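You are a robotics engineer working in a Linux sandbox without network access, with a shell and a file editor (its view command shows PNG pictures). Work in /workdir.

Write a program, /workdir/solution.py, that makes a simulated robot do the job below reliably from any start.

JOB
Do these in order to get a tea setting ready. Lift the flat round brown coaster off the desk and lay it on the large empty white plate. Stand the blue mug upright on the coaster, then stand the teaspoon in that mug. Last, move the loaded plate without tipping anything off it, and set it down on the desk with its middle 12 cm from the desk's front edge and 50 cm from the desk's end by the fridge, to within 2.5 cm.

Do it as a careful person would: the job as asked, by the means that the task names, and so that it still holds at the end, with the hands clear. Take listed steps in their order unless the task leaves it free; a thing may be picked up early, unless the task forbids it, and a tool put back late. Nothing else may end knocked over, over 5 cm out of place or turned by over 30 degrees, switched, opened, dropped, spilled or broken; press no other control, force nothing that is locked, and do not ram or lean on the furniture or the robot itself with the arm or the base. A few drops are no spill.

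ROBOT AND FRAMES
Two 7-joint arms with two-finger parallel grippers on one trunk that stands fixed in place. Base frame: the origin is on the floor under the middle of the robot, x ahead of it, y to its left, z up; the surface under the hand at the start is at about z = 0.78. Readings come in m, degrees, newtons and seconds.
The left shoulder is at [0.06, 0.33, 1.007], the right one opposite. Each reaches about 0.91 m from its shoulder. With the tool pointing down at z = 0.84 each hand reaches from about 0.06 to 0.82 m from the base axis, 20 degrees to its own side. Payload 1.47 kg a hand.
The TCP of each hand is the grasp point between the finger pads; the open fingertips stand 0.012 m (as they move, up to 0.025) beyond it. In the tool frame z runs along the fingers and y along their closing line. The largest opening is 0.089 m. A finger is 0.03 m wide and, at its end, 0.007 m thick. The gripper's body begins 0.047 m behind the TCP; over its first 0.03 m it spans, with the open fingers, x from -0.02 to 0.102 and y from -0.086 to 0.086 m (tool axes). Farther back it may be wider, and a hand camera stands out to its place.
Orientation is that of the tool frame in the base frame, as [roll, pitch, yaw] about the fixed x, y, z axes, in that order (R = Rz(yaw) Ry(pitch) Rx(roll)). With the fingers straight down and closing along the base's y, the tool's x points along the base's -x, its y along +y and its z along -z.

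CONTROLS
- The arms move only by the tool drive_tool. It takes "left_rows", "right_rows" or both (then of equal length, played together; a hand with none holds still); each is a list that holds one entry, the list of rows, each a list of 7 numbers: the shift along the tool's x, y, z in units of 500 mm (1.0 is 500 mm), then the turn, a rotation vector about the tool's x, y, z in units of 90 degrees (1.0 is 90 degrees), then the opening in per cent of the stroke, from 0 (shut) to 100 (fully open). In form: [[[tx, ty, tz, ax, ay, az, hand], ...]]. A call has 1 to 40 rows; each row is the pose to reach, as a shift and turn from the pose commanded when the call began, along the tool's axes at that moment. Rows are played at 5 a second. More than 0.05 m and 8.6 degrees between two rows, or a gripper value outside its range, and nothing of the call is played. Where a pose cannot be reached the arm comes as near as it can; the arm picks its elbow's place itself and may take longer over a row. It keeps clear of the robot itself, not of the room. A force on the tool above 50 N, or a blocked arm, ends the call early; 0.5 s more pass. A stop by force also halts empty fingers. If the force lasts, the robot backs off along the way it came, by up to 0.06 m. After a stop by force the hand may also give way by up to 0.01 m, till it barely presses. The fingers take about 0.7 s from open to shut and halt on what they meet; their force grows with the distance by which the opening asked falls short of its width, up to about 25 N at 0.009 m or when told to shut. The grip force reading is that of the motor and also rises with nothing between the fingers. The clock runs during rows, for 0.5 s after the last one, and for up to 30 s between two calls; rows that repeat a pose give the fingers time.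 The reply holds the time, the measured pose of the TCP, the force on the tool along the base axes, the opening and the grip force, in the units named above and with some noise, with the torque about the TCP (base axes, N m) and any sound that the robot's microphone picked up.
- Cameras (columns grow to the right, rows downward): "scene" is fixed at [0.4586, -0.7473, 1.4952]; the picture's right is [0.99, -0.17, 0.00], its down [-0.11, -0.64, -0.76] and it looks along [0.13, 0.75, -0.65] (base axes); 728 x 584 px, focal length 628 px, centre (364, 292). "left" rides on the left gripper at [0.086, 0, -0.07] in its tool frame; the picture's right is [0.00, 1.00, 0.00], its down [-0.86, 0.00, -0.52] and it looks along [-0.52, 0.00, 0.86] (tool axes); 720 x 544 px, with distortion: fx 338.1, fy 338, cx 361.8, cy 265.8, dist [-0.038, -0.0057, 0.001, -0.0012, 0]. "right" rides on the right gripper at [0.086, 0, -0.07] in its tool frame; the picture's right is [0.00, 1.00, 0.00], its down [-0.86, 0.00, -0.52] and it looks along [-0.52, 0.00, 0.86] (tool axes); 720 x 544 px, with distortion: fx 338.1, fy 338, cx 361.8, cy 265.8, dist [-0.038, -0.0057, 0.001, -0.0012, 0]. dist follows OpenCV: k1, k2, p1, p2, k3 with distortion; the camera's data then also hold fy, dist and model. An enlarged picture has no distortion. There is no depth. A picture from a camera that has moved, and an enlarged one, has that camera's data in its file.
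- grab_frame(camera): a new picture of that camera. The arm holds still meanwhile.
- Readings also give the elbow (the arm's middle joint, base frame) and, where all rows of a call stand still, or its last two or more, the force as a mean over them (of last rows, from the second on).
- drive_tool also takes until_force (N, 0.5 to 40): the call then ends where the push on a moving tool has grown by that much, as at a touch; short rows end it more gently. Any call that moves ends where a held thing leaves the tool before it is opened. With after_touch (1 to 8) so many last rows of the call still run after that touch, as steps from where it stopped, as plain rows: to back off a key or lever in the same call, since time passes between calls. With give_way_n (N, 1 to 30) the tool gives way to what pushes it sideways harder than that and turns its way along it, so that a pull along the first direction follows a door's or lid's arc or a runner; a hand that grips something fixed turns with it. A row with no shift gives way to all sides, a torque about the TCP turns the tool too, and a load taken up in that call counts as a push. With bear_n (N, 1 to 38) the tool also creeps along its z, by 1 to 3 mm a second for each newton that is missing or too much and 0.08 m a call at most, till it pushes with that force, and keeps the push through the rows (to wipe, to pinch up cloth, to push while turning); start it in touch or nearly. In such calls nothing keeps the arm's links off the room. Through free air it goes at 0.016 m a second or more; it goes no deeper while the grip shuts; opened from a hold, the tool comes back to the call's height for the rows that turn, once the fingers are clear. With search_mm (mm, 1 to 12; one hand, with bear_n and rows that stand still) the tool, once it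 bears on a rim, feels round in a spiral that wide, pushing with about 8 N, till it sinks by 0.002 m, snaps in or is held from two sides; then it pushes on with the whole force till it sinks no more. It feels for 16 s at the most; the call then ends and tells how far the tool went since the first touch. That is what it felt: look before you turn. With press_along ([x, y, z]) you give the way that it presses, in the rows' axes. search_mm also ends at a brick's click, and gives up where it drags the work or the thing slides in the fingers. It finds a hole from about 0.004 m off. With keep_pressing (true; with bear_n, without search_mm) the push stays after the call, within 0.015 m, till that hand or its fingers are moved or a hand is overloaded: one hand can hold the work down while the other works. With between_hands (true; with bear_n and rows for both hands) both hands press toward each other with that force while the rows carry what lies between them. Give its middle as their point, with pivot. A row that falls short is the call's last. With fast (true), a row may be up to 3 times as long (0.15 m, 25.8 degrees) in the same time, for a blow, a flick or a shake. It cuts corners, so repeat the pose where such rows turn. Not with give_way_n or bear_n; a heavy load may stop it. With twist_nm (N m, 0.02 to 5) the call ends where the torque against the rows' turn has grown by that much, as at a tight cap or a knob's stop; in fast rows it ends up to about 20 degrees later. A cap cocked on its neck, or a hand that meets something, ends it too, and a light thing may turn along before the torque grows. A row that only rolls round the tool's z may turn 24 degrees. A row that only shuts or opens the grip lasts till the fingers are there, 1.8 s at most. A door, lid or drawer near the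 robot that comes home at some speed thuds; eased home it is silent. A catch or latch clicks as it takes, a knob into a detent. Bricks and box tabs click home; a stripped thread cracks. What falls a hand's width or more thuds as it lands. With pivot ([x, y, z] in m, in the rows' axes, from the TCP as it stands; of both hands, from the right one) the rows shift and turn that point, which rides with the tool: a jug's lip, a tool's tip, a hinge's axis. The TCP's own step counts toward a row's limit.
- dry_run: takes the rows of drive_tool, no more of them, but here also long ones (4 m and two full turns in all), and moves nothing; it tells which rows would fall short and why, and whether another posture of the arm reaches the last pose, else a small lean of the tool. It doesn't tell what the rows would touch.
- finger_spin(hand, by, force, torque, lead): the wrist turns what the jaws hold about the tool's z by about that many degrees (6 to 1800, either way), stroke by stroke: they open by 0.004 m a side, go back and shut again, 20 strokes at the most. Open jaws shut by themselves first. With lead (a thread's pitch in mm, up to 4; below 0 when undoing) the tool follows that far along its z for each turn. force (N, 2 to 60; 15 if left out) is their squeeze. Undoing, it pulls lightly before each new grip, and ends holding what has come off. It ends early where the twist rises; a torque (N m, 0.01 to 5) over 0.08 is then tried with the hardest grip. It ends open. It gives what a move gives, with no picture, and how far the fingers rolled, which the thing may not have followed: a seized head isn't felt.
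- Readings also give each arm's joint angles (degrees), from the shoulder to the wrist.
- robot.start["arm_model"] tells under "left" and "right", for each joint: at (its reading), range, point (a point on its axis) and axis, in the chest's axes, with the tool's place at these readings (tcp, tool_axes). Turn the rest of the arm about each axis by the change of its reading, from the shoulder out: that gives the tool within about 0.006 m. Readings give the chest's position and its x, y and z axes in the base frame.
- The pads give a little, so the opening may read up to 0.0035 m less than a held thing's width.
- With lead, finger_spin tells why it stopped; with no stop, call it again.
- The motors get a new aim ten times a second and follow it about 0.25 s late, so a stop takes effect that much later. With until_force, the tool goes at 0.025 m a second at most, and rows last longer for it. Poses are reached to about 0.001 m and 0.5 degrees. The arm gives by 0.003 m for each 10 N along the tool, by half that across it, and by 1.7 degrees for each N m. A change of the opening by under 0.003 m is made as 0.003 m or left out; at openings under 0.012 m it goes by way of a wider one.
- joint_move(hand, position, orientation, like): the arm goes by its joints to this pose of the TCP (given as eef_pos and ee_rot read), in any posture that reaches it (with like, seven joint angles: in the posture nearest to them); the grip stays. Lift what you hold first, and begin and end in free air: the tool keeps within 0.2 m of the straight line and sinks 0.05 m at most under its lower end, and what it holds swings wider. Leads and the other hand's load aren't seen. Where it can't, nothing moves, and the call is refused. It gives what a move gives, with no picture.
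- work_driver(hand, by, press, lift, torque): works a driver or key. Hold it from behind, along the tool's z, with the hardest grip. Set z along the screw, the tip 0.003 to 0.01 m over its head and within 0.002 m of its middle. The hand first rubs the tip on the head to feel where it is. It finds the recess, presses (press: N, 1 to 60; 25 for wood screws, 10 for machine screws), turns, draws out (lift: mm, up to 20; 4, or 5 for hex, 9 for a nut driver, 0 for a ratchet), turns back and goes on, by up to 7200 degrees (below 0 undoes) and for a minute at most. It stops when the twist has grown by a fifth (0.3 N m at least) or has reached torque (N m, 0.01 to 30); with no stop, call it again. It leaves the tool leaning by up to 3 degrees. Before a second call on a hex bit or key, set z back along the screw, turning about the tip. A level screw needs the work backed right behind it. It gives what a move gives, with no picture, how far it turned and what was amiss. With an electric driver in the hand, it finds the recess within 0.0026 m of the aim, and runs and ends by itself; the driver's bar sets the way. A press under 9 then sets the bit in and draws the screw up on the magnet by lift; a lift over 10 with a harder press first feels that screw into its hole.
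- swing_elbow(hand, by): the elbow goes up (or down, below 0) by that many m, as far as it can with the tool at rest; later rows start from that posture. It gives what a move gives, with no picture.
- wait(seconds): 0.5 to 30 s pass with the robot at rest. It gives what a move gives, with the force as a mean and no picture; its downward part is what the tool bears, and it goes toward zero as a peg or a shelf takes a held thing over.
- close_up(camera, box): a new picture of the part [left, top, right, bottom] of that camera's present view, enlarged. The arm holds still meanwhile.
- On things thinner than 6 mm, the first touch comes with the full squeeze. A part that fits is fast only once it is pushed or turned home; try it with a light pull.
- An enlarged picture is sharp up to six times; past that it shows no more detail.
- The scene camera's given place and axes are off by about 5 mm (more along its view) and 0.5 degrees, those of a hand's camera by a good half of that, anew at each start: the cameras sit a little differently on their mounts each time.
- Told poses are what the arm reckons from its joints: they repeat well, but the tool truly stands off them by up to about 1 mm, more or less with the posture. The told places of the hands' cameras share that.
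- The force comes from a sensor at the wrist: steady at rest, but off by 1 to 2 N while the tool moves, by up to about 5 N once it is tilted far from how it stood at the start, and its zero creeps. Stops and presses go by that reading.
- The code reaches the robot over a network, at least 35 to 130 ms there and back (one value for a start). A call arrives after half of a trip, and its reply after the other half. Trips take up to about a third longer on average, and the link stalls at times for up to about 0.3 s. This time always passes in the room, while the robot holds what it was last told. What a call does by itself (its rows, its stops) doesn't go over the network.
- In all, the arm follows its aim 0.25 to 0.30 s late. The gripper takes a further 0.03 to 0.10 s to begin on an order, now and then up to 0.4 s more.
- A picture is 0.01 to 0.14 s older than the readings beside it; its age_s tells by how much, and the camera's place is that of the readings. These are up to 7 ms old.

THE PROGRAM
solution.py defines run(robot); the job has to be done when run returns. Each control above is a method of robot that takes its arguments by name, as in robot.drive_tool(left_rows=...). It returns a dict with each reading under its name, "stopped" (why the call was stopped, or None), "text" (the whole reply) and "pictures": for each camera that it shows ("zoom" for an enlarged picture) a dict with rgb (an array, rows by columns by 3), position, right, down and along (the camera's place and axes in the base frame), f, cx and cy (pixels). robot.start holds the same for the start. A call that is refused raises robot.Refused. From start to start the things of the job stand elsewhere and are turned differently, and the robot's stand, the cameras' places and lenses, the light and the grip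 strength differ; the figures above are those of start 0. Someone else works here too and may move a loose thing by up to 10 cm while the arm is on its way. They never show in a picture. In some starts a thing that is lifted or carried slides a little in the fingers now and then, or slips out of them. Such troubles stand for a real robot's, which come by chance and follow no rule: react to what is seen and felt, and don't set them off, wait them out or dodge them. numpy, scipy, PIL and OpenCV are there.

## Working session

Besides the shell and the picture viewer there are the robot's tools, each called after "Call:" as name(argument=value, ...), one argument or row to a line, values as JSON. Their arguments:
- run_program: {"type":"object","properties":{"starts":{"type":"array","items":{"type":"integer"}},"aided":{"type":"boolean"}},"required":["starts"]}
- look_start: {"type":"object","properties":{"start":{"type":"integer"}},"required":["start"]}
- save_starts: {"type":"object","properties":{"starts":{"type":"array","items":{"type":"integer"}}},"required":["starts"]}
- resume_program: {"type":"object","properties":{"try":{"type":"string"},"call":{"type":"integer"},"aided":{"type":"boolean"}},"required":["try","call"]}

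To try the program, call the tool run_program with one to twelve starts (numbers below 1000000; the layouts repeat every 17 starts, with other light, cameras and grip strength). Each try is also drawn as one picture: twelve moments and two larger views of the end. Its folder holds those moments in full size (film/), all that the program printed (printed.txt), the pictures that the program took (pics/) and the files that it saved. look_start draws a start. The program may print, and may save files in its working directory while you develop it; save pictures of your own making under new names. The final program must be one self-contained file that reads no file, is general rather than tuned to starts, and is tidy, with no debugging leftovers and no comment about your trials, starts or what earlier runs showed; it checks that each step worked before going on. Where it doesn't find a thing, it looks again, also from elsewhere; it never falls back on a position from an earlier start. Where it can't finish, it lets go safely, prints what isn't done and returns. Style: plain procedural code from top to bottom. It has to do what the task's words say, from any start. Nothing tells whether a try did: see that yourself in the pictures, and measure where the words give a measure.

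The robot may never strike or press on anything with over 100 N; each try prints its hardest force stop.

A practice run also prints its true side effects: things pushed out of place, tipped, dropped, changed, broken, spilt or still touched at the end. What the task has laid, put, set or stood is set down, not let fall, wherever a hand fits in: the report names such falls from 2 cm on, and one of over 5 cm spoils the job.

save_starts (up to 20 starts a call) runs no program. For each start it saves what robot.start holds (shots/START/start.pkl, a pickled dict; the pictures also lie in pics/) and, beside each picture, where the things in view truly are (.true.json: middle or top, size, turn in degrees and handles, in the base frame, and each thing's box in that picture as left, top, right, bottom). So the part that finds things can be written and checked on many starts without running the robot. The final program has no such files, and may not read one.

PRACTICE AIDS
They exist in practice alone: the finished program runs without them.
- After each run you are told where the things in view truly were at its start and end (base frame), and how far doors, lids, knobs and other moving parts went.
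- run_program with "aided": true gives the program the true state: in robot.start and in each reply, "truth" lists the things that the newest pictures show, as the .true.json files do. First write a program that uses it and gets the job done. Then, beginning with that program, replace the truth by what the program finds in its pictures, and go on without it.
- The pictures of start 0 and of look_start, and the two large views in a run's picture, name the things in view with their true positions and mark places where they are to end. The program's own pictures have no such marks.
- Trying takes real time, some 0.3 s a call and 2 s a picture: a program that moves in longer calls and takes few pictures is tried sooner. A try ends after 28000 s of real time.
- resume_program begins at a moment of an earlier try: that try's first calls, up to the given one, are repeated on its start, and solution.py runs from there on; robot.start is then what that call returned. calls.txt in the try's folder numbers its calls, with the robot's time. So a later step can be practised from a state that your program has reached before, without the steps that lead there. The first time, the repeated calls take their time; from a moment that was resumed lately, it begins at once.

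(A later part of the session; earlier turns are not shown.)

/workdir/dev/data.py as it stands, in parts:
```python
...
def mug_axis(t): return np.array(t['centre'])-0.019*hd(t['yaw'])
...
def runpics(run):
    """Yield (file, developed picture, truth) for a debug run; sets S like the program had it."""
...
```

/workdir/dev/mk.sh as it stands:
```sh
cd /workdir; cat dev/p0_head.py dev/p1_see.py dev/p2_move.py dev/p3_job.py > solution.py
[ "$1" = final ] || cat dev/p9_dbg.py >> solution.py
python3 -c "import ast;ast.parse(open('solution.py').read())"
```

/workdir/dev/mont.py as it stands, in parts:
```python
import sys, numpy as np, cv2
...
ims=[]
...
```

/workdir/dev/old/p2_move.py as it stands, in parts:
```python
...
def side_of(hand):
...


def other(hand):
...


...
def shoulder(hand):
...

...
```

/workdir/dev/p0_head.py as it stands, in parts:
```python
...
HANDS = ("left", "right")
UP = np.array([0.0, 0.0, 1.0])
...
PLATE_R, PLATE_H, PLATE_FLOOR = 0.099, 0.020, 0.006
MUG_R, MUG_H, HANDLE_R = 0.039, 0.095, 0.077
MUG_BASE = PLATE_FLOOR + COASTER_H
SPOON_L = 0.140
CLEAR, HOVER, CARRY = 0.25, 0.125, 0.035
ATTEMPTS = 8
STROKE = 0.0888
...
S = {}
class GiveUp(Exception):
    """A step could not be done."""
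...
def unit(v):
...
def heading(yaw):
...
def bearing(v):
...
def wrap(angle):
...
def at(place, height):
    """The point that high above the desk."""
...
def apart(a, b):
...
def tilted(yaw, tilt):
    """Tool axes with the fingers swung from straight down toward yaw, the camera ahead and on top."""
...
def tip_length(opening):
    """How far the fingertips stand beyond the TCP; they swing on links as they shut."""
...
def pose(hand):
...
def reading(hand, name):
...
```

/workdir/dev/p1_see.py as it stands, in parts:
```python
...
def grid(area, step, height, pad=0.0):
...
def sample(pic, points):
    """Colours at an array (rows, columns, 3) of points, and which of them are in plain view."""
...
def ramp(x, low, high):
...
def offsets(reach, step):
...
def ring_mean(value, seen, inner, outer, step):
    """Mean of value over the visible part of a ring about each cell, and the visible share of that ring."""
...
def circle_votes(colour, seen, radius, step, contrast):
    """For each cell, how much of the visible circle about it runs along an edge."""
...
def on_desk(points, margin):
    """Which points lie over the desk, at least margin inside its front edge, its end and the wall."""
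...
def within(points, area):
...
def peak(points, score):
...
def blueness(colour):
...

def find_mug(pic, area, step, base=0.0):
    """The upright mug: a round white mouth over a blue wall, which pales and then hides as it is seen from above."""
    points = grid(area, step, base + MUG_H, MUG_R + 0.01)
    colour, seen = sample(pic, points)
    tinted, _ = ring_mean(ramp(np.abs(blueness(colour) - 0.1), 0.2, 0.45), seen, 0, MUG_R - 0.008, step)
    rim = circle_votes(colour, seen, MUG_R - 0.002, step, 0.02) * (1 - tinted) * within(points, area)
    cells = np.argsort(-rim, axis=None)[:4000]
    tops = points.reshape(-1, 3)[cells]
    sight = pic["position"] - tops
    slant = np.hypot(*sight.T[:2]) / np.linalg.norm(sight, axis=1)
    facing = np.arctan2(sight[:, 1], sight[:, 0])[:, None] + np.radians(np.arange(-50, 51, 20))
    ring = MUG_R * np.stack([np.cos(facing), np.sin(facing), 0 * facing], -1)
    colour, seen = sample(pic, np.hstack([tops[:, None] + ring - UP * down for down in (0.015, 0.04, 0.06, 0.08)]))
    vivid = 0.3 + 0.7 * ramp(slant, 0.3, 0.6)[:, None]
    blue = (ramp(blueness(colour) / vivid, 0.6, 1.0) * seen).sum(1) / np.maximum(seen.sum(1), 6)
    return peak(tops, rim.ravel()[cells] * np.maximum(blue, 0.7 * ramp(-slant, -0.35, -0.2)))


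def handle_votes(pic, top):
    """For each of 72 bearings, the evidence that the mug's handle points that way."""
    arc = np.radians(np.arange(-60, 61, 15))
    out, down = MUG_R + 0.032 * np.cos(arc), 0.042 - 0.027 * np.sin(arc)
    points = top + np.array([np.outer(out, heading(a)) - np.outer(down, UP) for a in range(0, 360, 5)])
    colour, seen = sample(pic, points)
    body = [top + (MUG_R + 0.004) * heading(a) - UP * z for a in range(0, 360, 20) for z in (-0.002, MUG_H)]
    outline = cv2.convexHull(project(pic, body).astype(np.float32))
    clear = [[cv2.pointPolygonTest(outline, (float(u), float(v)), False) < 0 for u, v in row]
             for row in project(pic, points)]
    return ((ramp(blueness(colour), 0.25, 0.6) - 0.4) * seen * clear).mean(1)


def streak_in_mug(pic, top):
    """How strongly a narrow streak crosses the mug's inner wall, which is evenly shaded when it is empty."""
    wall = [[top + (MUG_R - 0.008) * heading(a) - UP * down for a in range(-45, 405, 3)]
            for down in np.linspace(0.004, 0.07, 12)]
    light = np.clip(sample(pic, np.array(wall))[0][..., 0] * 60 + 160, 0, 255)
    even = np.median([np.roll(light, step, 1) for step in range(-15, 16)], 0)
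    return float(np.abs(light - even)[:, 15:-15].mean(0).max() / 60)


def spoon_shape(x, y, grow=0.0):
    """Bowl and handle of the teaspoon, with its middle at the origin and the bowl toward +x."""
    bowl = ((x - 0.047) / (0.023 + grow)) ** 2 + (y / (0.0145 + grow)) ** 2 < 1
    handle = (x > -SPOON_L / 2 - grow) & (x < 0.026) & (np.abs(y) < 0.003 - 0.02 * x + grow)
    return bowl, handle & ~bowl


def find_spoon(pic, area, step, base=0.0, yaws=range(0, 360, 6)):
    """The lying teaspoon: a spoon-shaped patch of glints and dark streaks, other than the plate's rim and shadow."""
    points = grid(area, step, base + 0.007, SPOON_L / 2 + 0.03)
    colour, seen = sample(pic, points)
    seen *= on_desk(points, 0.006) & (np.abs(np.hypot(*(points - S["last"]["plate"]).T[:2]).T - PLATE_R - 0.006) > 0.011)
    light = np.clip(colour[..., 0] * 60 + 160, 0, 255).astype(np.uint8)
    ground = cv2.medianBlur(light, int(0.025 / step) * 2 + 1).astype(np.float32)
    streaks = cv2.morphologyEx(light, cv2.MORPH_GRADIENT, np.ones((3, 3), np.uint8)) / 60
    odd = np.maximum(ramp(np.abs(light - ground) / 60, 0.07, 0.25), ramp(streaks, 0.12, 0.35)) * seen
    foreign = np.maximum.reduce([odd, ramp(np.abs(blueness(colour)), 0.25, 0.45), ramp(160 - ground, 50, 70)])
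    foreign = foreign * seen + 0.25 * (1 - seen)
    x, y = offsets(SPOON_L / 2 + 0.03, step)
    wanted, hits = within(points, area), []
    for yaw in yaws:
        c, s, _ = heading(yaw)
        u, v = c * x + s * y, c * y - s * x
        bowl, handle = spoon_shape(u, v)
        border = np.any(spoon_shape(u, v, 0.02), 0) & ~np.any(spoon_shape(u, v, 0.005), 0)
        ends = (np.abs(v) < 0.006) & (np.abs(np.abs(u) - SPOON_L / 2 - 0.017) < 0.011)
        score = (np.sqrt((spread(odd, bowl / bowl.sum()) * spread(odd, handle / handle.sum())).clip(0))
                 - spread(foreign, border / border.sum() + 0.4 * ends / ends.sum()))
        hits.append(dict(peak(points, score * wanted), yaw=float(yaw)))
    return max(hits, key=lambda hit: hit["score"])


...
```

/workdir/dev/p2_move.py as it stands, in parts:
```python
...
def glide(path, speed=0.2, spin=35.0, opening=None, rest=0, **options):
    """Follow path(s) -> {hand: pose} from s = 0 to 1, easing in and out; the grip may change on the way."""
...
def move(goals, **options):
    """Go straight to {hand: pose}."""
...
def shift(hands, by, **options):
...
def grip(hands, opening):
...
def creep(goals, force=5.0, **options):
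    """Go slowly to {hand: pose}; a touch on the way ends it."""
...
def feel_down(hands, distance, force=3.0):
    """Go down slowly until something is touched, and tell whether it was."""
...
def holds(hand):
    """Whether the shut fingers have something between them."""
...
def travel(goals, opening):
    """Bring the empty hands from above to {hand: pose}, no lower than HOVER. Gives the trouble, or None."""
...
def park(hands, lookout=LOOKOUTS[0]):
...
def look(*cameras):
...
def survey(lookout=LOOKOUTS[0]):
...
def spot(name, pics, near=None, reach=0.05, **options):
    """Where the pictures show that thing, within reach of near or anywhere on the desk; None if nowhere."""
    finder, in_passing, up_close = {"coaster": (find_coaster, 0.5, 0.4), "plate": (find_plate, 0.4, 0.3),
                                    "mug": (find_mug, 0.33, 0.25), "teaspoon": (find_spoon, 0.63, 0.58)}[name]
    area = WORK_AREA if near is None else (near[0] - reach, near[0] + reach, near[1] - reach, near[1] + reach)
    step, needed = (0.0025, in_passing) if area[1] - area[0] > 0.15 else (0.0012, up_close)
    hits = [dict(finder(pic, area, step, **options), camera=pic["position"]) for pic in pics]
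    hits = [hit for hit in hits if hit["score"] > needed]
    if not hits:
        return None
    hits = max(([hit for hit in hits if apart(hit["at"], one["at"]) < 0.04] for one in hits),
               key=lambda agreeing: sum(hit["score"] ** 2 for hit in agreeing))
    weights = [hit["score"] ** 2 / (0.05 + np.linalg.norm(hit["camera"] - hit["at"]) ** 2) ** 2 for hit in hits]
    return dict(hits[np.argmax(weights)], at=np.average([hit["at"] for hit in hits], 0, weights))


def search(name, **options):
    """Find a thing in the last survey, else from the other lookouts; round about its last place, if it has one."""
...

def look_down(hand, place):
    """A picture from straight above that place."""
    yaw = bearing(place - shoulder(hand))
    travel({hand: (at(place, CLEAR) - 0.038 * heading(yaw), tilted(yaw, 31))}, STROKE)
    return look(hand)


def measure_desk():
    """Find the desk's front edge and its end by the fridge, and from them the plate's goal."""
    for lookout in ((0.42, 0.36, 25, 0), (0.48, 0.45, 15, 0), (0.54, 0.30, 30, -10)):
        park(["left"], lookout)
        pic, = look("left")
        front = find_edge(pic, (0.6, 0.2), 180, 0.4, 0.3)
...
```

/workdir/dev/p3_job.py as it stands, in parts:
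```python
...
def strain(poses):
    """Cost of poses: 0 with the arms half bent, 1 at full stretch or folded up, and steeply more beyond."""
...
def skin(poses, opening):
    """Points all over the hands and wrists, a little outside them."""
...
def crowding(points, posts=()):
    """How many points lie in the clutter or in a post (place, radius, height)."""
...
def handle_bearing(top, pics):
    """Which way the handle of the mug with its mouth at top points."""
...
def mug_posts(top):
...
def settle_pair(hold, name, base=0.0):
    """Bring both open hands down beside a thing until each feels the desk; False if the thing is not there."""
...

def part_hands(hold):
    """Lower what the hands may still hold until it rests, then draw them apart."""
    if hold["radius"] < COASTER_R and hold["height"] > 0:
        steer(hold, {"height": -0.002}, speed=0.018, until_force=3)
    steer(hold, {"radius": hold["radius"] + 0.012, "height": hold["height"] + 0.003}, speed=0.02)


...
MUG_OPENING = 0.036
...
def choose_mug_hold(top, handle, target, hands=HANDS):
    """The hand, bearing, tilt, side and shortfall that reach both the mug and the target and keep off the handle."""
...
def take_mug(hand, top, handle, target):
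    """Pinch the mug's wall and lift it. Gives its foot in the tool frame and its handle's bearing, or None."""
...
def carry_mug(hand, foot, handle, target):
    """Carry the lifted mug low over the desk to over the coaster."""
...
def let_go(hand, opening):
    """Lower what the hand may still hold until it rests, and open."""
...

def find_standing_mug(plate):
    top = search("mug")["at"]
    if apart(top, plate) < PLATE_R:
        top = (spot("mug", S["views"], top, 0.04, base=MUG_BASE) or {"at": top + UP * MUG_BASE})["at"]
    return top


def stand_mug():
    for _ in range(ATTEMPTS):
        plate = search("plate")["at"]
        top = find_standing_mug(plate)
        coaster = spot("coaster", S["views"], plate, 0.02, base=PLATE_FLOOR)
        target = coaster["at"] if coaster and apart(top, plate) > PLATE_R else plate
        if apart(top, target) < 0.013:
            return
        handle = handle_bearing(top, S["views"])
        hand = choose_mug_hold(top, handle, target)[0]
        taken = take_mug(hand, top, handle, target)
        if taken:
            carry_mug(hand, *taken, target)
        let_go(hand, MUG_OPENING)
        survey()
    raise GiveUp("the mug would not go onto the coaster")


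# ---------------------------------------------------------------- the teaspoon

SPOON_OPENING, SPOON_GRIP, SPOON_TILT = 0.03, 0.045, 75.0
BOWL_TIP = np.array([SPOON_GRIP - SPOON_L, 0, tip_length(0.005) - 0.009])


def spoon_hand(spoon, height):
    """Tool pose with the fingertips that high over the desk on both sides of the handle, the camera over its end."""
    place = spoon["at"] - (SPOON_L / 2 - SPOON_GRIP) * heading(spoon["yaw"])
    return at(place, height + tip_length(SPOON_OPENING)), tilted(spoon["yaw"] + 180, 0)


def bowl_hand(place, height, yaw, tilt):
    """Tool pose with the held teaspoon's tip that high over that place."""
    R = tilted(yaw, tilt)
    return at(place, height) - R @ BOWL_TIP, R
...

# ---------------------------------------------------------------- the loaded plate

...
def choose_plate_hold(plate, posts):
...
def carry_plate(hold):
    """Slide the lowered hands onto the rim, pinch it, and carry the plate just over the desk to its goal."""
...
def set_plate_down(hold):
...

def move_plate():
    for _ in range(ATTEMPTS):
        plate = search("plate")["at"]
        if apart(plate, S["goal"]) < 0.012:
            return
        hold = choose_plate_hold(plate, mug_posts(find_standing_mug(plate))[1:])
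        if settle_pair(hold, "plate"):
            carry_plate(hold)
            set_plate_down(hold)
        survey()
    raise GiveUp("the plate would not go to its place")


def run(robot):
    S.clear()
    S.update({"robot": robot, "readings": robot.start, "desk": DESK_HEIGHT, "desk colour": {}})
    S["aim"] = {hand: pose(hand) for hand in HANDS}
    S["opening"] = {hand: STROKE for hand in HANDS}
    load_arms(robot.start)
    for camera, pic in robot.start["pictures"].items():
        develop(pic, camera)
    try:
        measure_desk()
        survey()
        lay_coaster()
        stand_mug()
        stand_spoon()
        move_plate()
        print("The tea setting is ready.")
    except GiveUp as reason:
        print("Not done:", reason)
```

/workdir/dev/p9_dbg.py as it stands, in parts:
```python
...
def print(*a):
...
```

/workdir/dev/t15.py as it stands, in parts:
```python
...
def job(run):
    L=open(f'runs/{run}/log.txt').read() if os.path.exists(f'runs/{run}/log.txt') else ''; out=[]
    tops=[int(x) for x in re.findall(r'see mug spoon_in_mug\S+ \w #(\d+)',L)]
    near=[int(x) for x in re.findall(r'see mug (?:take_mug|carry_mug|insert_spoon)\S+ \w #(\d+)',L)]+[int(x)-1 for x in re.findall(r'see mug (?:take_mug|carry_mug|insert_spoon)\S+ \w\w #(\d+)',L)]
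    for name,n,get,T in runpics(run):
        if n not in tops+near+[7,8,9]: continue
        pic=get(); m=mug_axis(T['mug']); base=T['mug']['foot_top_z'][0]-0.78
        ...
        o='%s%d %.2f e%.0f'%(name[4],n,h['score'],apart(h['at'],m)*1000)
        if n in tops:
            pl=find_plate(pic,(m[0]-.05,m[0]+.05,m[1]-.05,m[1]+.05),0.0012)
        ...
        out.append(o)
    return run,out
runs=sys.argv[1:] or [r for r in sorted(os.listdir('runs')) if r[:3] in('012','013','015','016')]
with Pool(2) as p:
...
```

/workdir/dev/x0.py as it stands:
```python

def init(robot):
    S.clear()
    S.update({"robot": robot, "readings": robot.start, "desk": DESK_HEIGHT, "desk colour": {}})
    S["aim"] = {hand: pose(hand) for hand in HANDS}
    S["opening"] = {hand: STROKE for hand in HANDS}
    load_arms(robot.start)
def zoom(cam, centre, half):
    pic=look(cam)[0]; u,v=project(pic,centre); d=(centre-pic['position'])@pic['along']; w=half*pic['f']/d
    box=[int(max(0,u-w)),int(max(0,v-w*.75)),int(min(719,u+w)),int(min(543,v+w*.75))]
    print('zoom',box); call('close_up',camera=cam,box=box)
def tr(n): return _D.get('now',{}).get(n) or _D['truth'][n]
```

```bash
cd /workdir; python3 - <<'E'
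s=open('dev/p1_see.py').read()
a=s.index("def find_mug"); b=s.index("def handle_votes")
s=s[:a]+'''def find_mouth(pic, area, step, base=0.0, walled=False):
    """The round white mouth of the upright mug; walled also asks for the blue wall below it."""
    points = grid(area, step, base + MUG_H, MUG_R + 0.01)
    colour, seen = sample(pic, points)
    tinted, _ = ring_mean(ramp(blueness(colour), 0.3, 0.55), seen, 0, MUG_R - 0.008, step)
    rim = circle_votes(colour, seen, MUG_R - 0.0015, step, 0.02) * (1 - tinted) * within(points, area)
    if not walled:
        return peak(points, rim)
    cells = np.argsort(-rim, axis=None)[:4000]
    tops = points.reshape(-1, 3)[cells]
    facing = np.arctan2(*(pic["position"] - tops).T[[1, 0]])[:, None] + np.radians(np.arange(-50, 51, 20))
    ring = MUG_R * np.stack([np.cos(facing), np.sin(facing), 0 * facing], -1)
    colour, seen = sample(pic, np.hstack([tops[:, None] + ring - UP * down for down in (0.015, 0.04, 0.06, 0.08)]))
    blue = (ramp(blueness(colour), 0.6, 1.0) * seen).sum(1) / np.maximum(seen.sum(1), 6)
    return peak(tops, rim.ravel()[cells] * blue)


def find_mug(pic, area, step, base=0.0):
    """The upright mug. Close to where it is known to be its mouth is enough, as the wall hardly shows from above."""
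    return find_mouth(pic, area, step, base, walled=area[1] - area[0] > 0.15)


'''+s[b:]
open('dev/p1_see.py','w').write(s)
s=open('dev/t15.py').read()
s=s.replace("        if n in tops:","""        if n>9: o+=' F%.2f'%max(find_mug(pic,(q[0]-.012,q[0]+.012,q[1]-.012,q[1]+.012),0.0012,base)['score'] for q in [m+r*heading(a) for a in range(0,360,60) for r in (0.04,0.07)])
        if n in tops:""").replace("tops+near+[7,8,9]","tops+near").replace("in('012','013','015','016')","in('015','016')")
open('dev/t15.py','w').write(s)
E
python3 dev/t15.py; python3 dev/pic.py 4 460 015_start1:45 49 56 83 016_start0:51 78 016_start2:72 99 016_start2:84 108 016_start13:63 180
```

```text
015_start1 l43 0.81 e2 F0.31 | l45 0.81 e1 F0.41 | l47 0.78 e2 F0.39 | l49 0.83 e2 F0.28 | l56 0.82 e4 F0.29 | l59 0.82 e4 F0.29 | r83 0.40 e5 F0.36
016_start0 l39 0.84 e3 F0.26 | l41 0.85 e3 F0.28 | l43 0.83 e6 F0.24 | l45 0.81 e6 F0.37 | l51 0.84 e5 F0.47 | r63 0.81 e3 F0.23 PL 0.85 e4 streak 0.07 empty | r78 0.46 e56 F0.48 | r87 0.75 e2 F0.20 PL 0.85 e4 streak 0.18 IN
016_start12 l42 0.80 e2 F0.30 | l44 0.83 e1 F0.20 | l46 0.84 e1 F0.22 | l48 0.87 e1 F0.25 | l54 0.81 e2 F0.39 | r66 0.81 e2 F0.19 PL 0.65 e4 streak 0.12 empty | r81 0.75 e1 F0.32 | r90 0.76 e3 F0.22 PL 0.69 e4 streak 0.32 IN
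016_start13 l39 0.81 e3 F0.24 | l41 0.85 e3 F0.25 | l43 0.85 e2 F0.24 | l45 0.86 e2 F0.22 | l51 0.84 e5 F0.22 | r63 0.80 e2 F0.15 PL 0.77 e3 streak 0.13 empty | r108 0.71 e1 F0.26 | r117 0.72 e3 F0.21 PL 0.77 e3 streak 0.43 IN | l171 0.63 e1 F0.40 | l180 0.83 e1 F0.32 PL 0.52 e1 streak 0.18 IN
016_start2 l60 0.84 e2 F0.37 | l62 0.80 e1 F0.24 | l64 0.80 e1 F0.26 | l66 0.84 e4 F0.23 | l72 0.80 e1 F0.42 | r84 0.76 e3 F0.23 PL 0.83 e2 streak 0.19 empty | r99 0.52 e3 F0.37 | r108 0.70 e3 F0.27 PL 0.83 e2 streak 0.22 IN
016_start3 l40 0.82 e7 F0.19 | l42 0.63 e7 F0.18 | l52 0.82 e5 F0.18 | l54 0.83 e3 F0.19 | l56 0.80 e3 F0.23 | l58 0.83 e3 F0.27 | l64 0.84 e4 F0.33 | r76 0.79 e4 F0.23 PL 0.78 e3 streak 0.13 empty | r92 0.54 e7 F0.41 | r101 0.72 e4 F0.27 PL 0.79 e3 streak 0.23 IN
016_start7 l40 0.81 e7 F0.21 | l42 0.82 e7 F0.35 | l44 0.79 e6 F0.29 | l46 0.79 e3 F0.31 | l52 0.79 e10 F0.50 | r64 0.81 e1 F0.21 PL 0.86 e2 streak 0.07 empty | r79 0.74 e1 F0.38 | r88 0.74 e1 F0.27 PL 0.86 e2 streak 0.30 IN
```

View /workdir/dev/m.png

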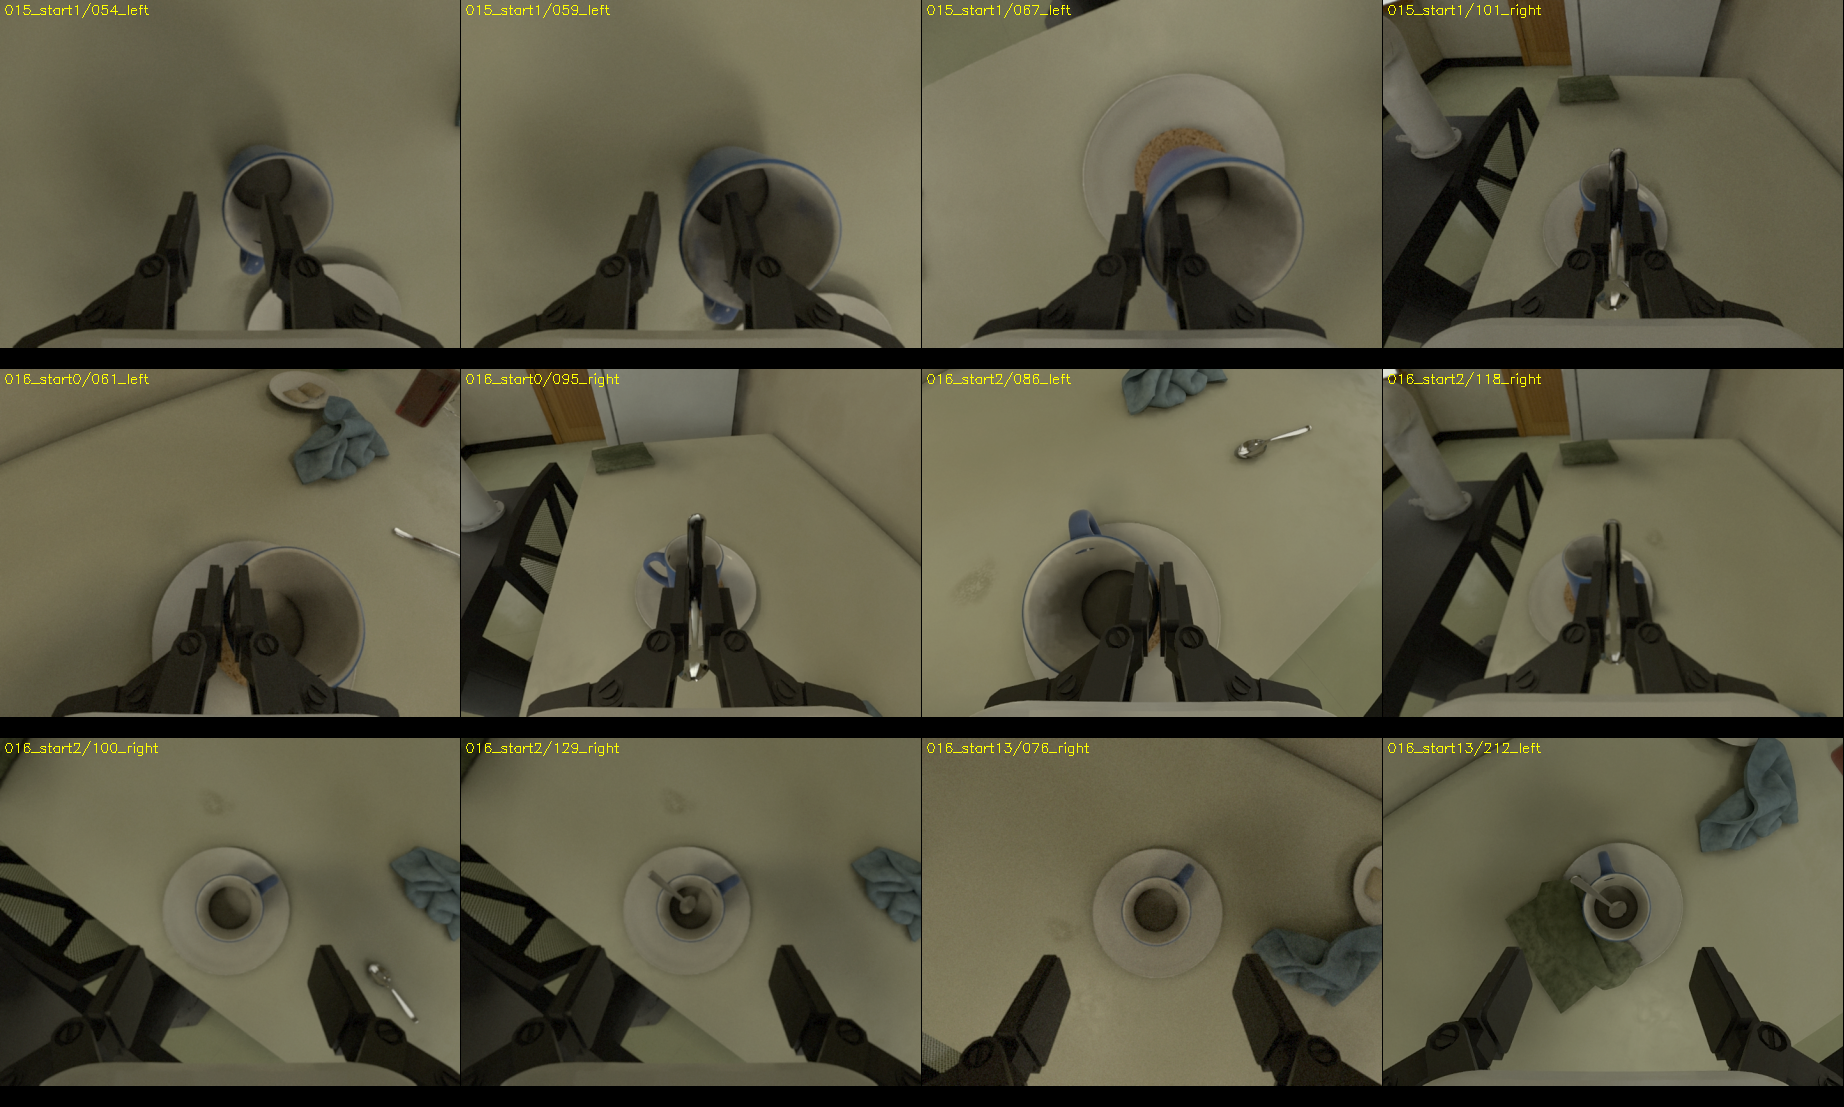

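```bash
cd /workdir; cat > dev/t16.py <<'E'
import sys,re
for f in('p0_head','p1_see','p2_move','p3_job','data'): exec(open(f'dev/{f}.py').read())
ims=[]
for run in sys.argv[1:] or [r for r in sorted(os.listdir('runs')) if r[:3] in('015','016')]:
    L=open(f'runs/{run}/log.txt').read()
    tops=[int(x) for x in re.findall(r'see mug (?:spoon_in_mug|inspect)\S+ \w #(\d+)',L)]+([94] if run=='015_start1' else [])
    for name,n,get,T in runpics(run):
        if n not in tops: continue
        pic=get(); m=mug_axis(T['mug']); top=find_mug(pic,(m[0]-.05,m[0]+.05,m[1]-.05,m[1]+.05),0.0012,MUG_BASE)['at']
        x,y=offsets(0.04,0.001); P=top+np.stack([x,y,0*x],-1); c=sample(pic,P)[0][...,0]
        g=cv2.GaussianBlur(c,(0,0),1.0); gx,gy=np.gradient(g); r=np.hypot(x,y)+1e-9
        tan=np.abs(gx*y-gy*x)/r; inner=r<0.027
        fl=g[r<0.016]
        print(run,n,'IN   ' if T['teaspoon']['centre'][2]>0.82 else 'empty','tan97 %.3f tan93 %.3f tan50 %.3f floor %.2f'%(*np.percentile(tan[inner],[97,93,50]),np.ptp(np.percentile(fl,[10,92]))))
        ims.append(cv2.resize(np.vstack([np.clip(c*120+200,0,255),np.clip(tan*inner*2000,0,255)]).astype(np.uint8),None,fx=1.5,fy=1.5))
cv2.imwrite('dev/m.png',np.hstack(ims[:15]))
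E
python3 dev/t16.py
```

```text
015_start1 94 IN    tan97 0.279 tan93 0.148 tan50 0.033 floor 1.39
016_start0 63 empty tan97 0.080 tan93 0.064 tan50 0.015 floor 0.76
016_start0 87 IN    tan97 0.252 tan93 0.122 tan50 0.026 floor 1.26
016_start12 66 empty tan97 0.068 tan93 0.054 tan50 0.020 floor 0.30
016_start12 90 IN    tan97 0.266 tan93 0.168 tan50 0.030 floor 1.07
016_start13 63 empty tan97 0.072 tan93 0.059 tan50 0.019 floor 0.43
016_start13 117 IN    tan97 0.315 tan93 0.195 tan50 0.034 floor 1.29
016_start13 180 IN    tan97 0.224 tan93 0.123 tan50 0.015 floor 1.30
016_start2 84 empty tan97 0.095 tan93 0.078 tan50 0.018 floor 0.91
016_start2 108 IN    tan97 0.225 tan93 0.122 tan50 0.029 floor 1.47
016_start3 76 empty tan97 0.089 tan93 0.069 tan50 0.018 floor 0.72
016_start3 101 IN    tan97 0.279 tan93 0.147 tan50 0.030 floor 1.25
016_start7 64 empty tan97 0.054 tan93 0.042 tan50 0.012 floor 0.29
016_start7 88 IN    tan97 0.239 tan93 0.134 tan50 0.018 floor 1.23
```

View /workdir/dev/m.png

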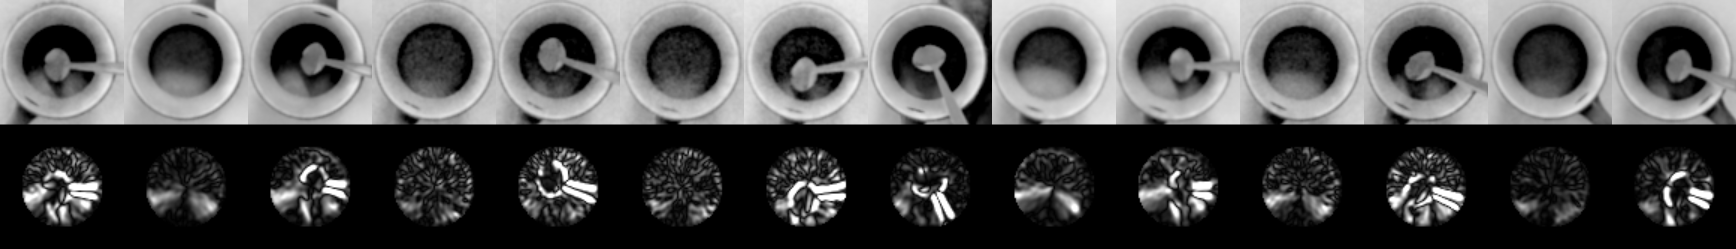

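```bash
cd /workdir; python3 - <<'E'
s=open('dev/p1_see.py').read()
a=s.index("def streak_in_mug"); b=s.index("def spoon_shape")
s=s[:a]+'''def streak_in_mug(pic, top):
    """The strength of the edges that run outward in the mouth seen from above; an empty mug shows only rings."""
    x, y = offsets(MUG_R, 0.001)
    light = cv2.GaussianBlur(sample(pic, top + np.stack([x, y, 0 * x], -1))[0][..., 0], (0, 0), 1.0)
    (gx, gy), r = np.gradient(light), np.hypot(x, y) + 1e-9
    return float(np.percentile((np.abs(gx * y - gy * x) / r)[r < 0.027], 97))


'''+s[b:]
s=s.replace('''    seen *= on_desk(points, 0.006) & (np.abs(np.hypot(*(points - S["last"]["plate"]).T[:2]).T - PLATE_R - 0.006) > 0.011)
''','''    from_plate = np.linalg.norm((points - S["last"]["plate"])[..., :2], axis=-1)
    seen *= on_desk(points, 0.006) & (np.abs(from_plate - PLATE_R - 0.006) > 0.011)
''')
open('dev/p1_see.py','w').write(s)
s=open('dev/p2_move.py').read()
s=s.replace('(find_mug, 0.33, 0.25)','(find_mug, 0.3, 0.52)')
s=s.replace('''def look_down(hand, place):
    """A picture from straight above that place."""
''','''def nearer_hand(place):
    return min(HANDS, key=lambda hand: apart(place, shoulder(hand)))


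def look_down(place):
    """A picture from straight above that place."""
    hand = nearer_hand(place)
''').replace('''    travel({hand: (at(place, CLEAR) - 0.038 * heading(yaw), tilted(yaw, 31))}, STROKE)
    return look(hand)
''','''    travel({hand: (at(place, CLEAR) - 0.038 * heading(yaw), tilted(yaw, 31))}, STROKE)
    return look(hand)


def drift(name, hand, before, **options):
    """How far a thing has moved since the parked hand's camera saw it at before; None if it is not seen."""
    now = before and spot(name, look(hand), before["at"], **options)
    return now["at"] - before["at"] if now else None
''')
open('dev/p2_move.py','w').write(s)

s=open('dev/p3_job.py').read()
a=s.index("def find_standing_mug"); b=s.index("# ---------------------------------------------------------------- the loaded plate")
s=s[:a]+'''def find_standing_mug(plate):
    """The middle of the mug's mouth, on the desk or on the plate."""
    top = search("mug")["at"]
    if apart(top, plate) < PLATE_R:
        top = (spot("mug", S["views"], top, 0.04, base=MUG_BASE) or {"at": top + UP * MUG_BASE})["at"]
    return top


def inspect_setting():
    """Seen from above: the mug's mouth, how far it is off the plate's middle, and whether the teaspoon is in it."""
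    for _ in range(2):
        plate = search("plate")["at"]
        pics = look_down(plate)
        below, mouth = spot("plate", pics, plate), spot("mug", pics, plate, base=MUG_BASE)
        if below and mouth:
            return mouth["at"], apart(mouth["at"], below["at"]), streak_in_mug(pics[0], mouth["at"]) > 0.15
        survey()
    raise GiveUp("the mug is not to be seen on the plate")


def stand_mug():
    for _ in range(ATTEMPTS):
        plate = search("plate")["at"]
        top = find_standing_mug(plate)
        if apart(top, plate) < 0.035 and inspect_setting()[1] < 0.014:
            return
        coaster = spot("coaster", S["views"], plate, 0.02, base=PLATE_FLOOR)
        target = coaster["at"] if coaster and apart(top, plate) > PLATE_R else plate
        handle = handle_bearing(top, S["views"])
        hand = choose_mug_hold(top, handle, target)[0]
        park([other(hand)])
        taken = take_mug(hand, top, handle, target)
        if taken:
            carry_mug(hand, *taken, target)
            S["last"]["mug"] = S["aim"][hand][0]
        let_go(hand, MUG_OPENING)
        survey()
    raise GiveUp("the mug would not go onto the coaster")


# ---------------------------------------------------------------- the teaspoon

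SPOON_OPENING, SPOON_GRIP, SPOON_TILT = 0.02, 0.045, 75.0
BOWL_TIP = np.array([SPOON_GRIP - SPOON_L, 0, tip_length(0.005) - 0.009])


def spoon_hand(spoon, height):
    """Tool pose with the fingertips that high over the desk on both sides of the handle, the camera over its end."""
    place = spoon["at"] - (SPOON_L / 2 - SPOON_GRIP) * heading(spoon["yaw"])
    return at(place, height + tip_length(SPOON_OPENING)), tilted(spoon["yaw"] + 180, 0)


def bowl_hand(x, y, height, yaw, tilt):
    """Tool pose with the held teaspoon's tip that high: level it lies across (x, y), upright it points at it."""
    R = tilted(yaw, tilt)
    return at((x, y), height) - SPOON_L / 2 * (1 - tilt / SPOON_TILT) * heading(yaw) - R @ BOWL_TIP, R


def take_spoon(hand, spoon):
    """Pinch the teaspoon by its handle and lift it, and tell whether it is held."""
    if travel({hand: spoon_hand(spoon, HOVER)}, 0.06):
        return False
    for height, tolerance, opening in ((0.05, 0.025, 0.06), (0.012, 0.01, 0.045)):
        seen = spot("teaspoon", look(hand), spoon["at"], 0.035, yaws=spoon["yaw"] + np.r_[-12:12.1:2, 174:187:4])
        if seen is None or apart(seen["at"], spoon["at"]) > tolerance or abs(wrap(seen["yaw"] - spoon["yaw"])) > 90:
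            return False
        spoon = seen
        if creep({hand: spoon_hand(spoon, height)}, opening=opening):
            return False
    grip([hand], SPOON_OPENING)
    if not feel_down([hand], 0.02, 2.0) or pose(hand)[0][2] > spoon_hand(spoon, 0.005)[0][2]:
        return False
    grip([hand], 0)
    return not shift([hand], UP * 0.03, speed=0.04, rest=1) and holds(hand)


def choose_spoon_way(hand, top):
    """Stations (x, y, height, yaw, tilt) to a free place, round and upright there, and on to above the mug."""
    p, R = S["aim"][hand]
    unwound = bearing(p - shoulder(hand)) - reading(hand, "joint angles")[6]
    facing = unwound + wrap(bearing(R[:, 0]) - unwound)
    here = p + R @ BOWL_TIP + SPOON_L / 2 * heading(facing)
    straight, high = bearing(top - shoulder(hand)), MUG_BASE + MUG_H + 0.025
    yaw = min(straight - side_of(hand) * np.arange(30, 71, 5),
              key=lambda a: strain({hand: bowl_hand(*top[:2], 0.03, a, SPOON_TILT)}) + abs(abs(a - straight) - 50) / 60)
    posts = [(top, PLATE_R + 0.01, PLATE_H + 0.02), (top, HANDLE_R + 0.01, high)]
    ring = np.array([r * heading(a) + UP * h for a in range(0, 360, 20) for r, h in ((0.085, 0.025), (0.14, 0.09))])

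    def cost(place):
        poses = [{hand: bowl_hand(*place[:2], CARRY, yaw, tilt)} for tilt in (0, 40, SPOON_TILT)]
        swept = np.vstack([place + ring, [at(here + s * (place - here), 0.025) for s in np.linspace(0, 1, 10)]])
        return (sum(strain(p) + crowding(skin(p, 0.005), posts) for p in poses) + crowding(swept, posts)
                + 20 * max(0, 0.16 - (place - S["corner"]) @ S["inward"]) + apart(place, here) + 2 * apart(place, top))

    place = min(grid((0.42, 0.7, -0.5, 0.4), 0.03, 0).reshape(-1, 3), key=cost)
    beside, aim = top + 0.12 * unit(place - at(top, 0)), top - 0.004 * heading(yaw)
    return np.array([(*here[:2], CARRY, facing, 0), (*place[:2], CARRY, facing, 0), (*place[:2], CARRY, yaw, 0),
                     (*place[:2], CARRY, yaw, SPOON_TILT), (*beside[:2], high, yaw, SPOON_TILT),
                     (*aim[:2], high, yaw, SPOON_TILT)])


def go_between(hand, a, b):
    return glide(lambda s: {hand: bowl_hand(*(a + s * (b - a)))}, speed=0.12, spin=30)


def insert_spoon(hand, top):
    """Turn the lifted teaspoon upright low over the desk and stand it in the mug, or else lay it down again."""
    way = choose_spoon_way(hand, top)
    watched, reached = spot("mug", look(other(hand)), top, base=MUG_BASE), 0
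    while reached < len(way) - 1 and not go_between(hand, way[reached], way[reached + 1]):
        reached += 1
    if reached == len(way) - 1 and holds(hand):
        moved, yaw = drift("mug", other(hand), watched, base=MUG_BASE), way[-1][3]
        if not watched or (moved is not None and np.linalg.norm(moved) < 0.008):
            floor = bowl_hand(*(top - 0.014 * heading(yaw))[:2], MUG_BASE - 0.01, yaw, SPOON_TILT)
            touched = creep({hand: floor}, 2.5)
            if touched and holds(hand) and pose(hand)[0][2] < floor[0][2] + 0.045:
                shift([hand], UP * 0.002, opening=0.025, rest=2)
                shift([hand], UP * 0.02 - 0.07 * floor[1][:, 2], speed=0.06)
                return
    S["last"]["teaspoon"] = S["aim"][hand][0]
    if holds(hand):
        move({hand: bowl_hand(*way[reached])}, speed=0.05)
        while reached > 2 and not go_between(hand, way[reached], way[reached - 1]):
            reached -= 1


def stand_spoon():
    for _ in range(ATTEMPTS):
        top, _, filled = inspect_setting()
        if filled:
            return
        spoon = search("teaspoon")
        hand = nearer_hand(spoon["at"])
        park([other(hand)])
        if take_spoon(hand, spoon):
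            insert_spoon(hand, top)
        let_go(hand, 0.025)
        survey()
    raise GiveUp("the teaspoon would not go into the mug")


'''+s[b:]
s=s.replace('''        hold = choose_plate_hold(plate, mug_posts(find_standing_mug(plate))[1:])
        if settle_pair(hold, "plate"):
            carry_plate(hold)
            set_plate_down(hold)
''','''        hold = choose_plate_hold(plate, mug_posts(find_standing_mug(plate))[1:])
        if settle_pair(hold, "plate"):
            carry_plate(hold)
            set_plate_down(hold)
            S["last"].update(plate=hold["place"], mug=hold["place"])
''')
s=s.replace('''            part_hands(hold)
''','''            part_hands(hold)
            S["last"]["coaster"] = hold["place"]
''')
s=s.replace('"desk colour": {}})','"desk colour": {}, "last": {}})')
s=s.replace('''        move_plate()
''','''        move_plate()
        _, off_middle, filled = inspect_setting()
        park(HANDS)
        if off_middle > 0.025 or not filled:
            raise GiveUp("the mug or the teaspoon has shifted on the way")
''')
open('dev/p3_job.py','w').write(s)
E
sed -i 's/"desk colour": {}})/"desk colour": {}, "last": {}})/' dev/x0.py; sh dev/mk.sh
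```

```text
(no output)
```

Call:
run_program(
  starts=[7,12,13,0],
  aided=true,
)

```text
start 7: the program ran to its end; ended at 229 s after 135 calls; force stops 0; side effects: none; picture: runs/017_start7/film.png
truly, at the start (base frame, m): coaster middle [0.673, 0.167, 0.783], turned 167.0 degrees; side plate middle [0.795, -0.017, 0.79], turned -179.0 degrees; mug middle [0.934, 0.175, 0.827], turned 90.0 degrees; teaspoon middle [0.492, -0.273, 0.787], turned 41.0 degrees; desk top fridge end top [0.74, 0.26, 0.78], turned -90.0 degrees
truly, at the end (base frame, m): coaster middle [0.516, 0.178, 0.789], turned 177.0 degrees; side plate middle [0.516, 0.176, 0.79], turned -174.0 degrees; mug middle [0.529, 0.195, 0.84], turned 46.0 degrees; teaspoon middle [0.52, 0.201, 0.861], turned -102.0 degrees; desk top fridge end top [0.74, 0.26, 0.78], turned -90.0 degrees; green rag middle [0.503, 0.559, 0.787], its own corners [[0.396, 0.631, 0.783], [0.399, 0.616, 0.79], [0.576, 0.65, 0.79], [0.575, 0.653, 0.783]], 53% lying open; lid middle [0.78, -0.5, 0.978], turned -82.0 degrees
truly, parts that move: wide desk drawer slides from 0 (shut) to 340 (open) mm: 0 at the start, 0 to 0 on the way, 0 at the end; chair seat turns from 0 (shut) to 360 (open) degrees: 0 at the start, 0 to 0 on the way, 0 at the end; top desk drawer slides from 0 (shut) to 340 (open) mm: 0 at the start, 0 to 0 on the way, 0 at the end; middle desk drawer slides from 0 (shut) to 340 (open) mm: 0 at the start, 0 to 0 on the way, 0 at the end; surface cleaner bottle trigger turns from 0 (shut) to 20 (open) degrees: -0 at the start, -0 to -0 on the way, -0 at the end
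The tea setting is ready.
END calls 135 t 229.1

start 12: the program ran to its end; ended at 235 s after 146 calls; force stops 0; side effects: none; picture: runs/017_start12/film.png
truly, at the start (base frame, m): coaster middle [0.431, 0.072, 0.783], turned -150.0 degrees; side plate middle [0.736, -0.041, 0.79], turned 82.0 degrees; mug middle [0.665, 0.273, 0.827], turned -1.0 degrees; teaspoon middle [0.414, -0.153, 0.787], turned -134.0 degrees; desk top fridge end top [0.69, 0.26, 0.78], turned -90.0 degrees
truly, at the end (base frame, m): coaster middle [0.464, 0.175, 0.789], turned -126.0 degrees; side plate middle [0.464, 0.171, 0.79], turned 107.0 degrees; mug middle [0.48, 0.179, 0.84], turned 7.0 degrees; teaspoon middle [0.457, 0.196, 0.862], turned -84.0 degrees; desk top fridge end top [0.69, 0.26, 0.78], turned -90.0 degrees; lid middle [0.73, -0.5, 0.978], turned -82.0 degrees; green rag middle [0.453, 0.559, 0.787], its own corners [[0.347, 0.631, 0.783], [0.349, 0.616, 0.79], [0.526, 0.65, 0.79], [0.525, 0.653, 0.783]], 53% lying open; plum drink bottle middle [0.73, -0.5, 0.881], turned -82.0 degrees
truly, parts that move: chair seat turns from 0 (shut) to 360 (open) degrees: 0 at the start, 0 to 0 on the way, 0 at the end
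The tea setting is ready.
END calls 146 t 234.6

start 13: the program ran to its end; ended at 325 s after 197 calls; force stops 0; side effects: none; picture: runs/017_start13/film.png
truly, at the start (base frame, m): coaster middle [0.423, 0.014, 0.783], turned -85.0 degrees; side plate middle [0.706, -0.049, 0.79], turned 10.0 degrees; mug middle [0.594, 0.198, 0.827], turned 5.0 degrees; teaspoon middle [0.487, -0.458, 0.787], turned 78.0 degrees; desk top fridge end top [0.69, 0.21, 0.78], turned -90.0 degrees
truly, at the end (base frame, m): coaster middle [0.461, 0.124, 0.789], turned -81.0 degrees; side plate middle [0.462, 0.121, 0.79], turned 13.0 degrees; mug middle [0.48, 0.125, 0.84], turned -7.0 degrees; teaspoon middle [0.468, 0.152, 0.865], turned -110.0 degrees; desk top fridge end top [0.69, 0.21, 0.78], turned -90.0 degrees; green rag middle [0.453, 0.509, 0.787], its own corners [[0.346, 0.581, 0.783], [0.349, 0.566, 0.79], [0.526, 0.6, 0.79], [0.525, 0.603, 0.783]], 53% lying open; lid middle [0.73, -0.55, 0.978], turned -82.0 degrees; plum drink bottle middle [0.73, -0.55, 0.881], turned -82.0 degrees
truly, parts that move: chair seat turns from 0 (shut) to 360 (open) degrees: 0 at the start, 0 to 0 on the way, 0 at the end
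The tea setting is ready.
END calls 197 t 325.4

start 0: the program ran to its end; ended at 223 s after 152 calls; force stops 0; side effects: none; picture: runs/017_start0/film.png
truly, at the start (base frame, m): coaster middle [0.482, 0.204, 0.783], turned -38.0 degrees; side plate middle [0.594, -0.025, 0.79], turned 81.0 degrees; mug middle [0.917, 0.137, 0.827], turned -160.0 degrees; teaspoon middle [0.523, -0.289, 0.787], turned -159.0 degrees; desk top fridge end top [0.69, 0.21, 0.78], turned -90.0 degrees
truly, at the end (base frame, m): coaster middle [0.458, 0.122, 0.789], turned -46.0 degrees; side plate middle [0.462, 0.126, 0.79], turned 71.0 degrees; mug middle [0.439, 0.127, 0.84], turned 159.0 degrees; teaspoon middle [0.462, 0.138, 0.861], turned -114.0 degrees; desk top fridge end top [0.69, 0.21, 0.78], turned -90.0 degrees; green rag middle [0.453, 0.509, 0.787], its own corners [[0.347, 0.581, 0.783], [0.349, 0.566, 0.79], [0.526, 0.6, 0.79], [0.525, 0.603, 0.783]], 53% lying open; lid middle [0.73, -0.55, 0.978], turned -82.0 degrees; plum drink bottle middle [0.73, -0.55, 0.881], turned -82.0 degrees
truly, parts that move: chair seat turns from 0 (shut) to 360 (open) degrees: 0 at the start, 0 to 0 on the way, 0 at the end; top desk drawer slides from 0 (shut) to 340 (open) mm: 0 at the start, 0 to 0 on the way, 0 at the end
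The tea setting is ready.
END calls 152 t 223.2
```

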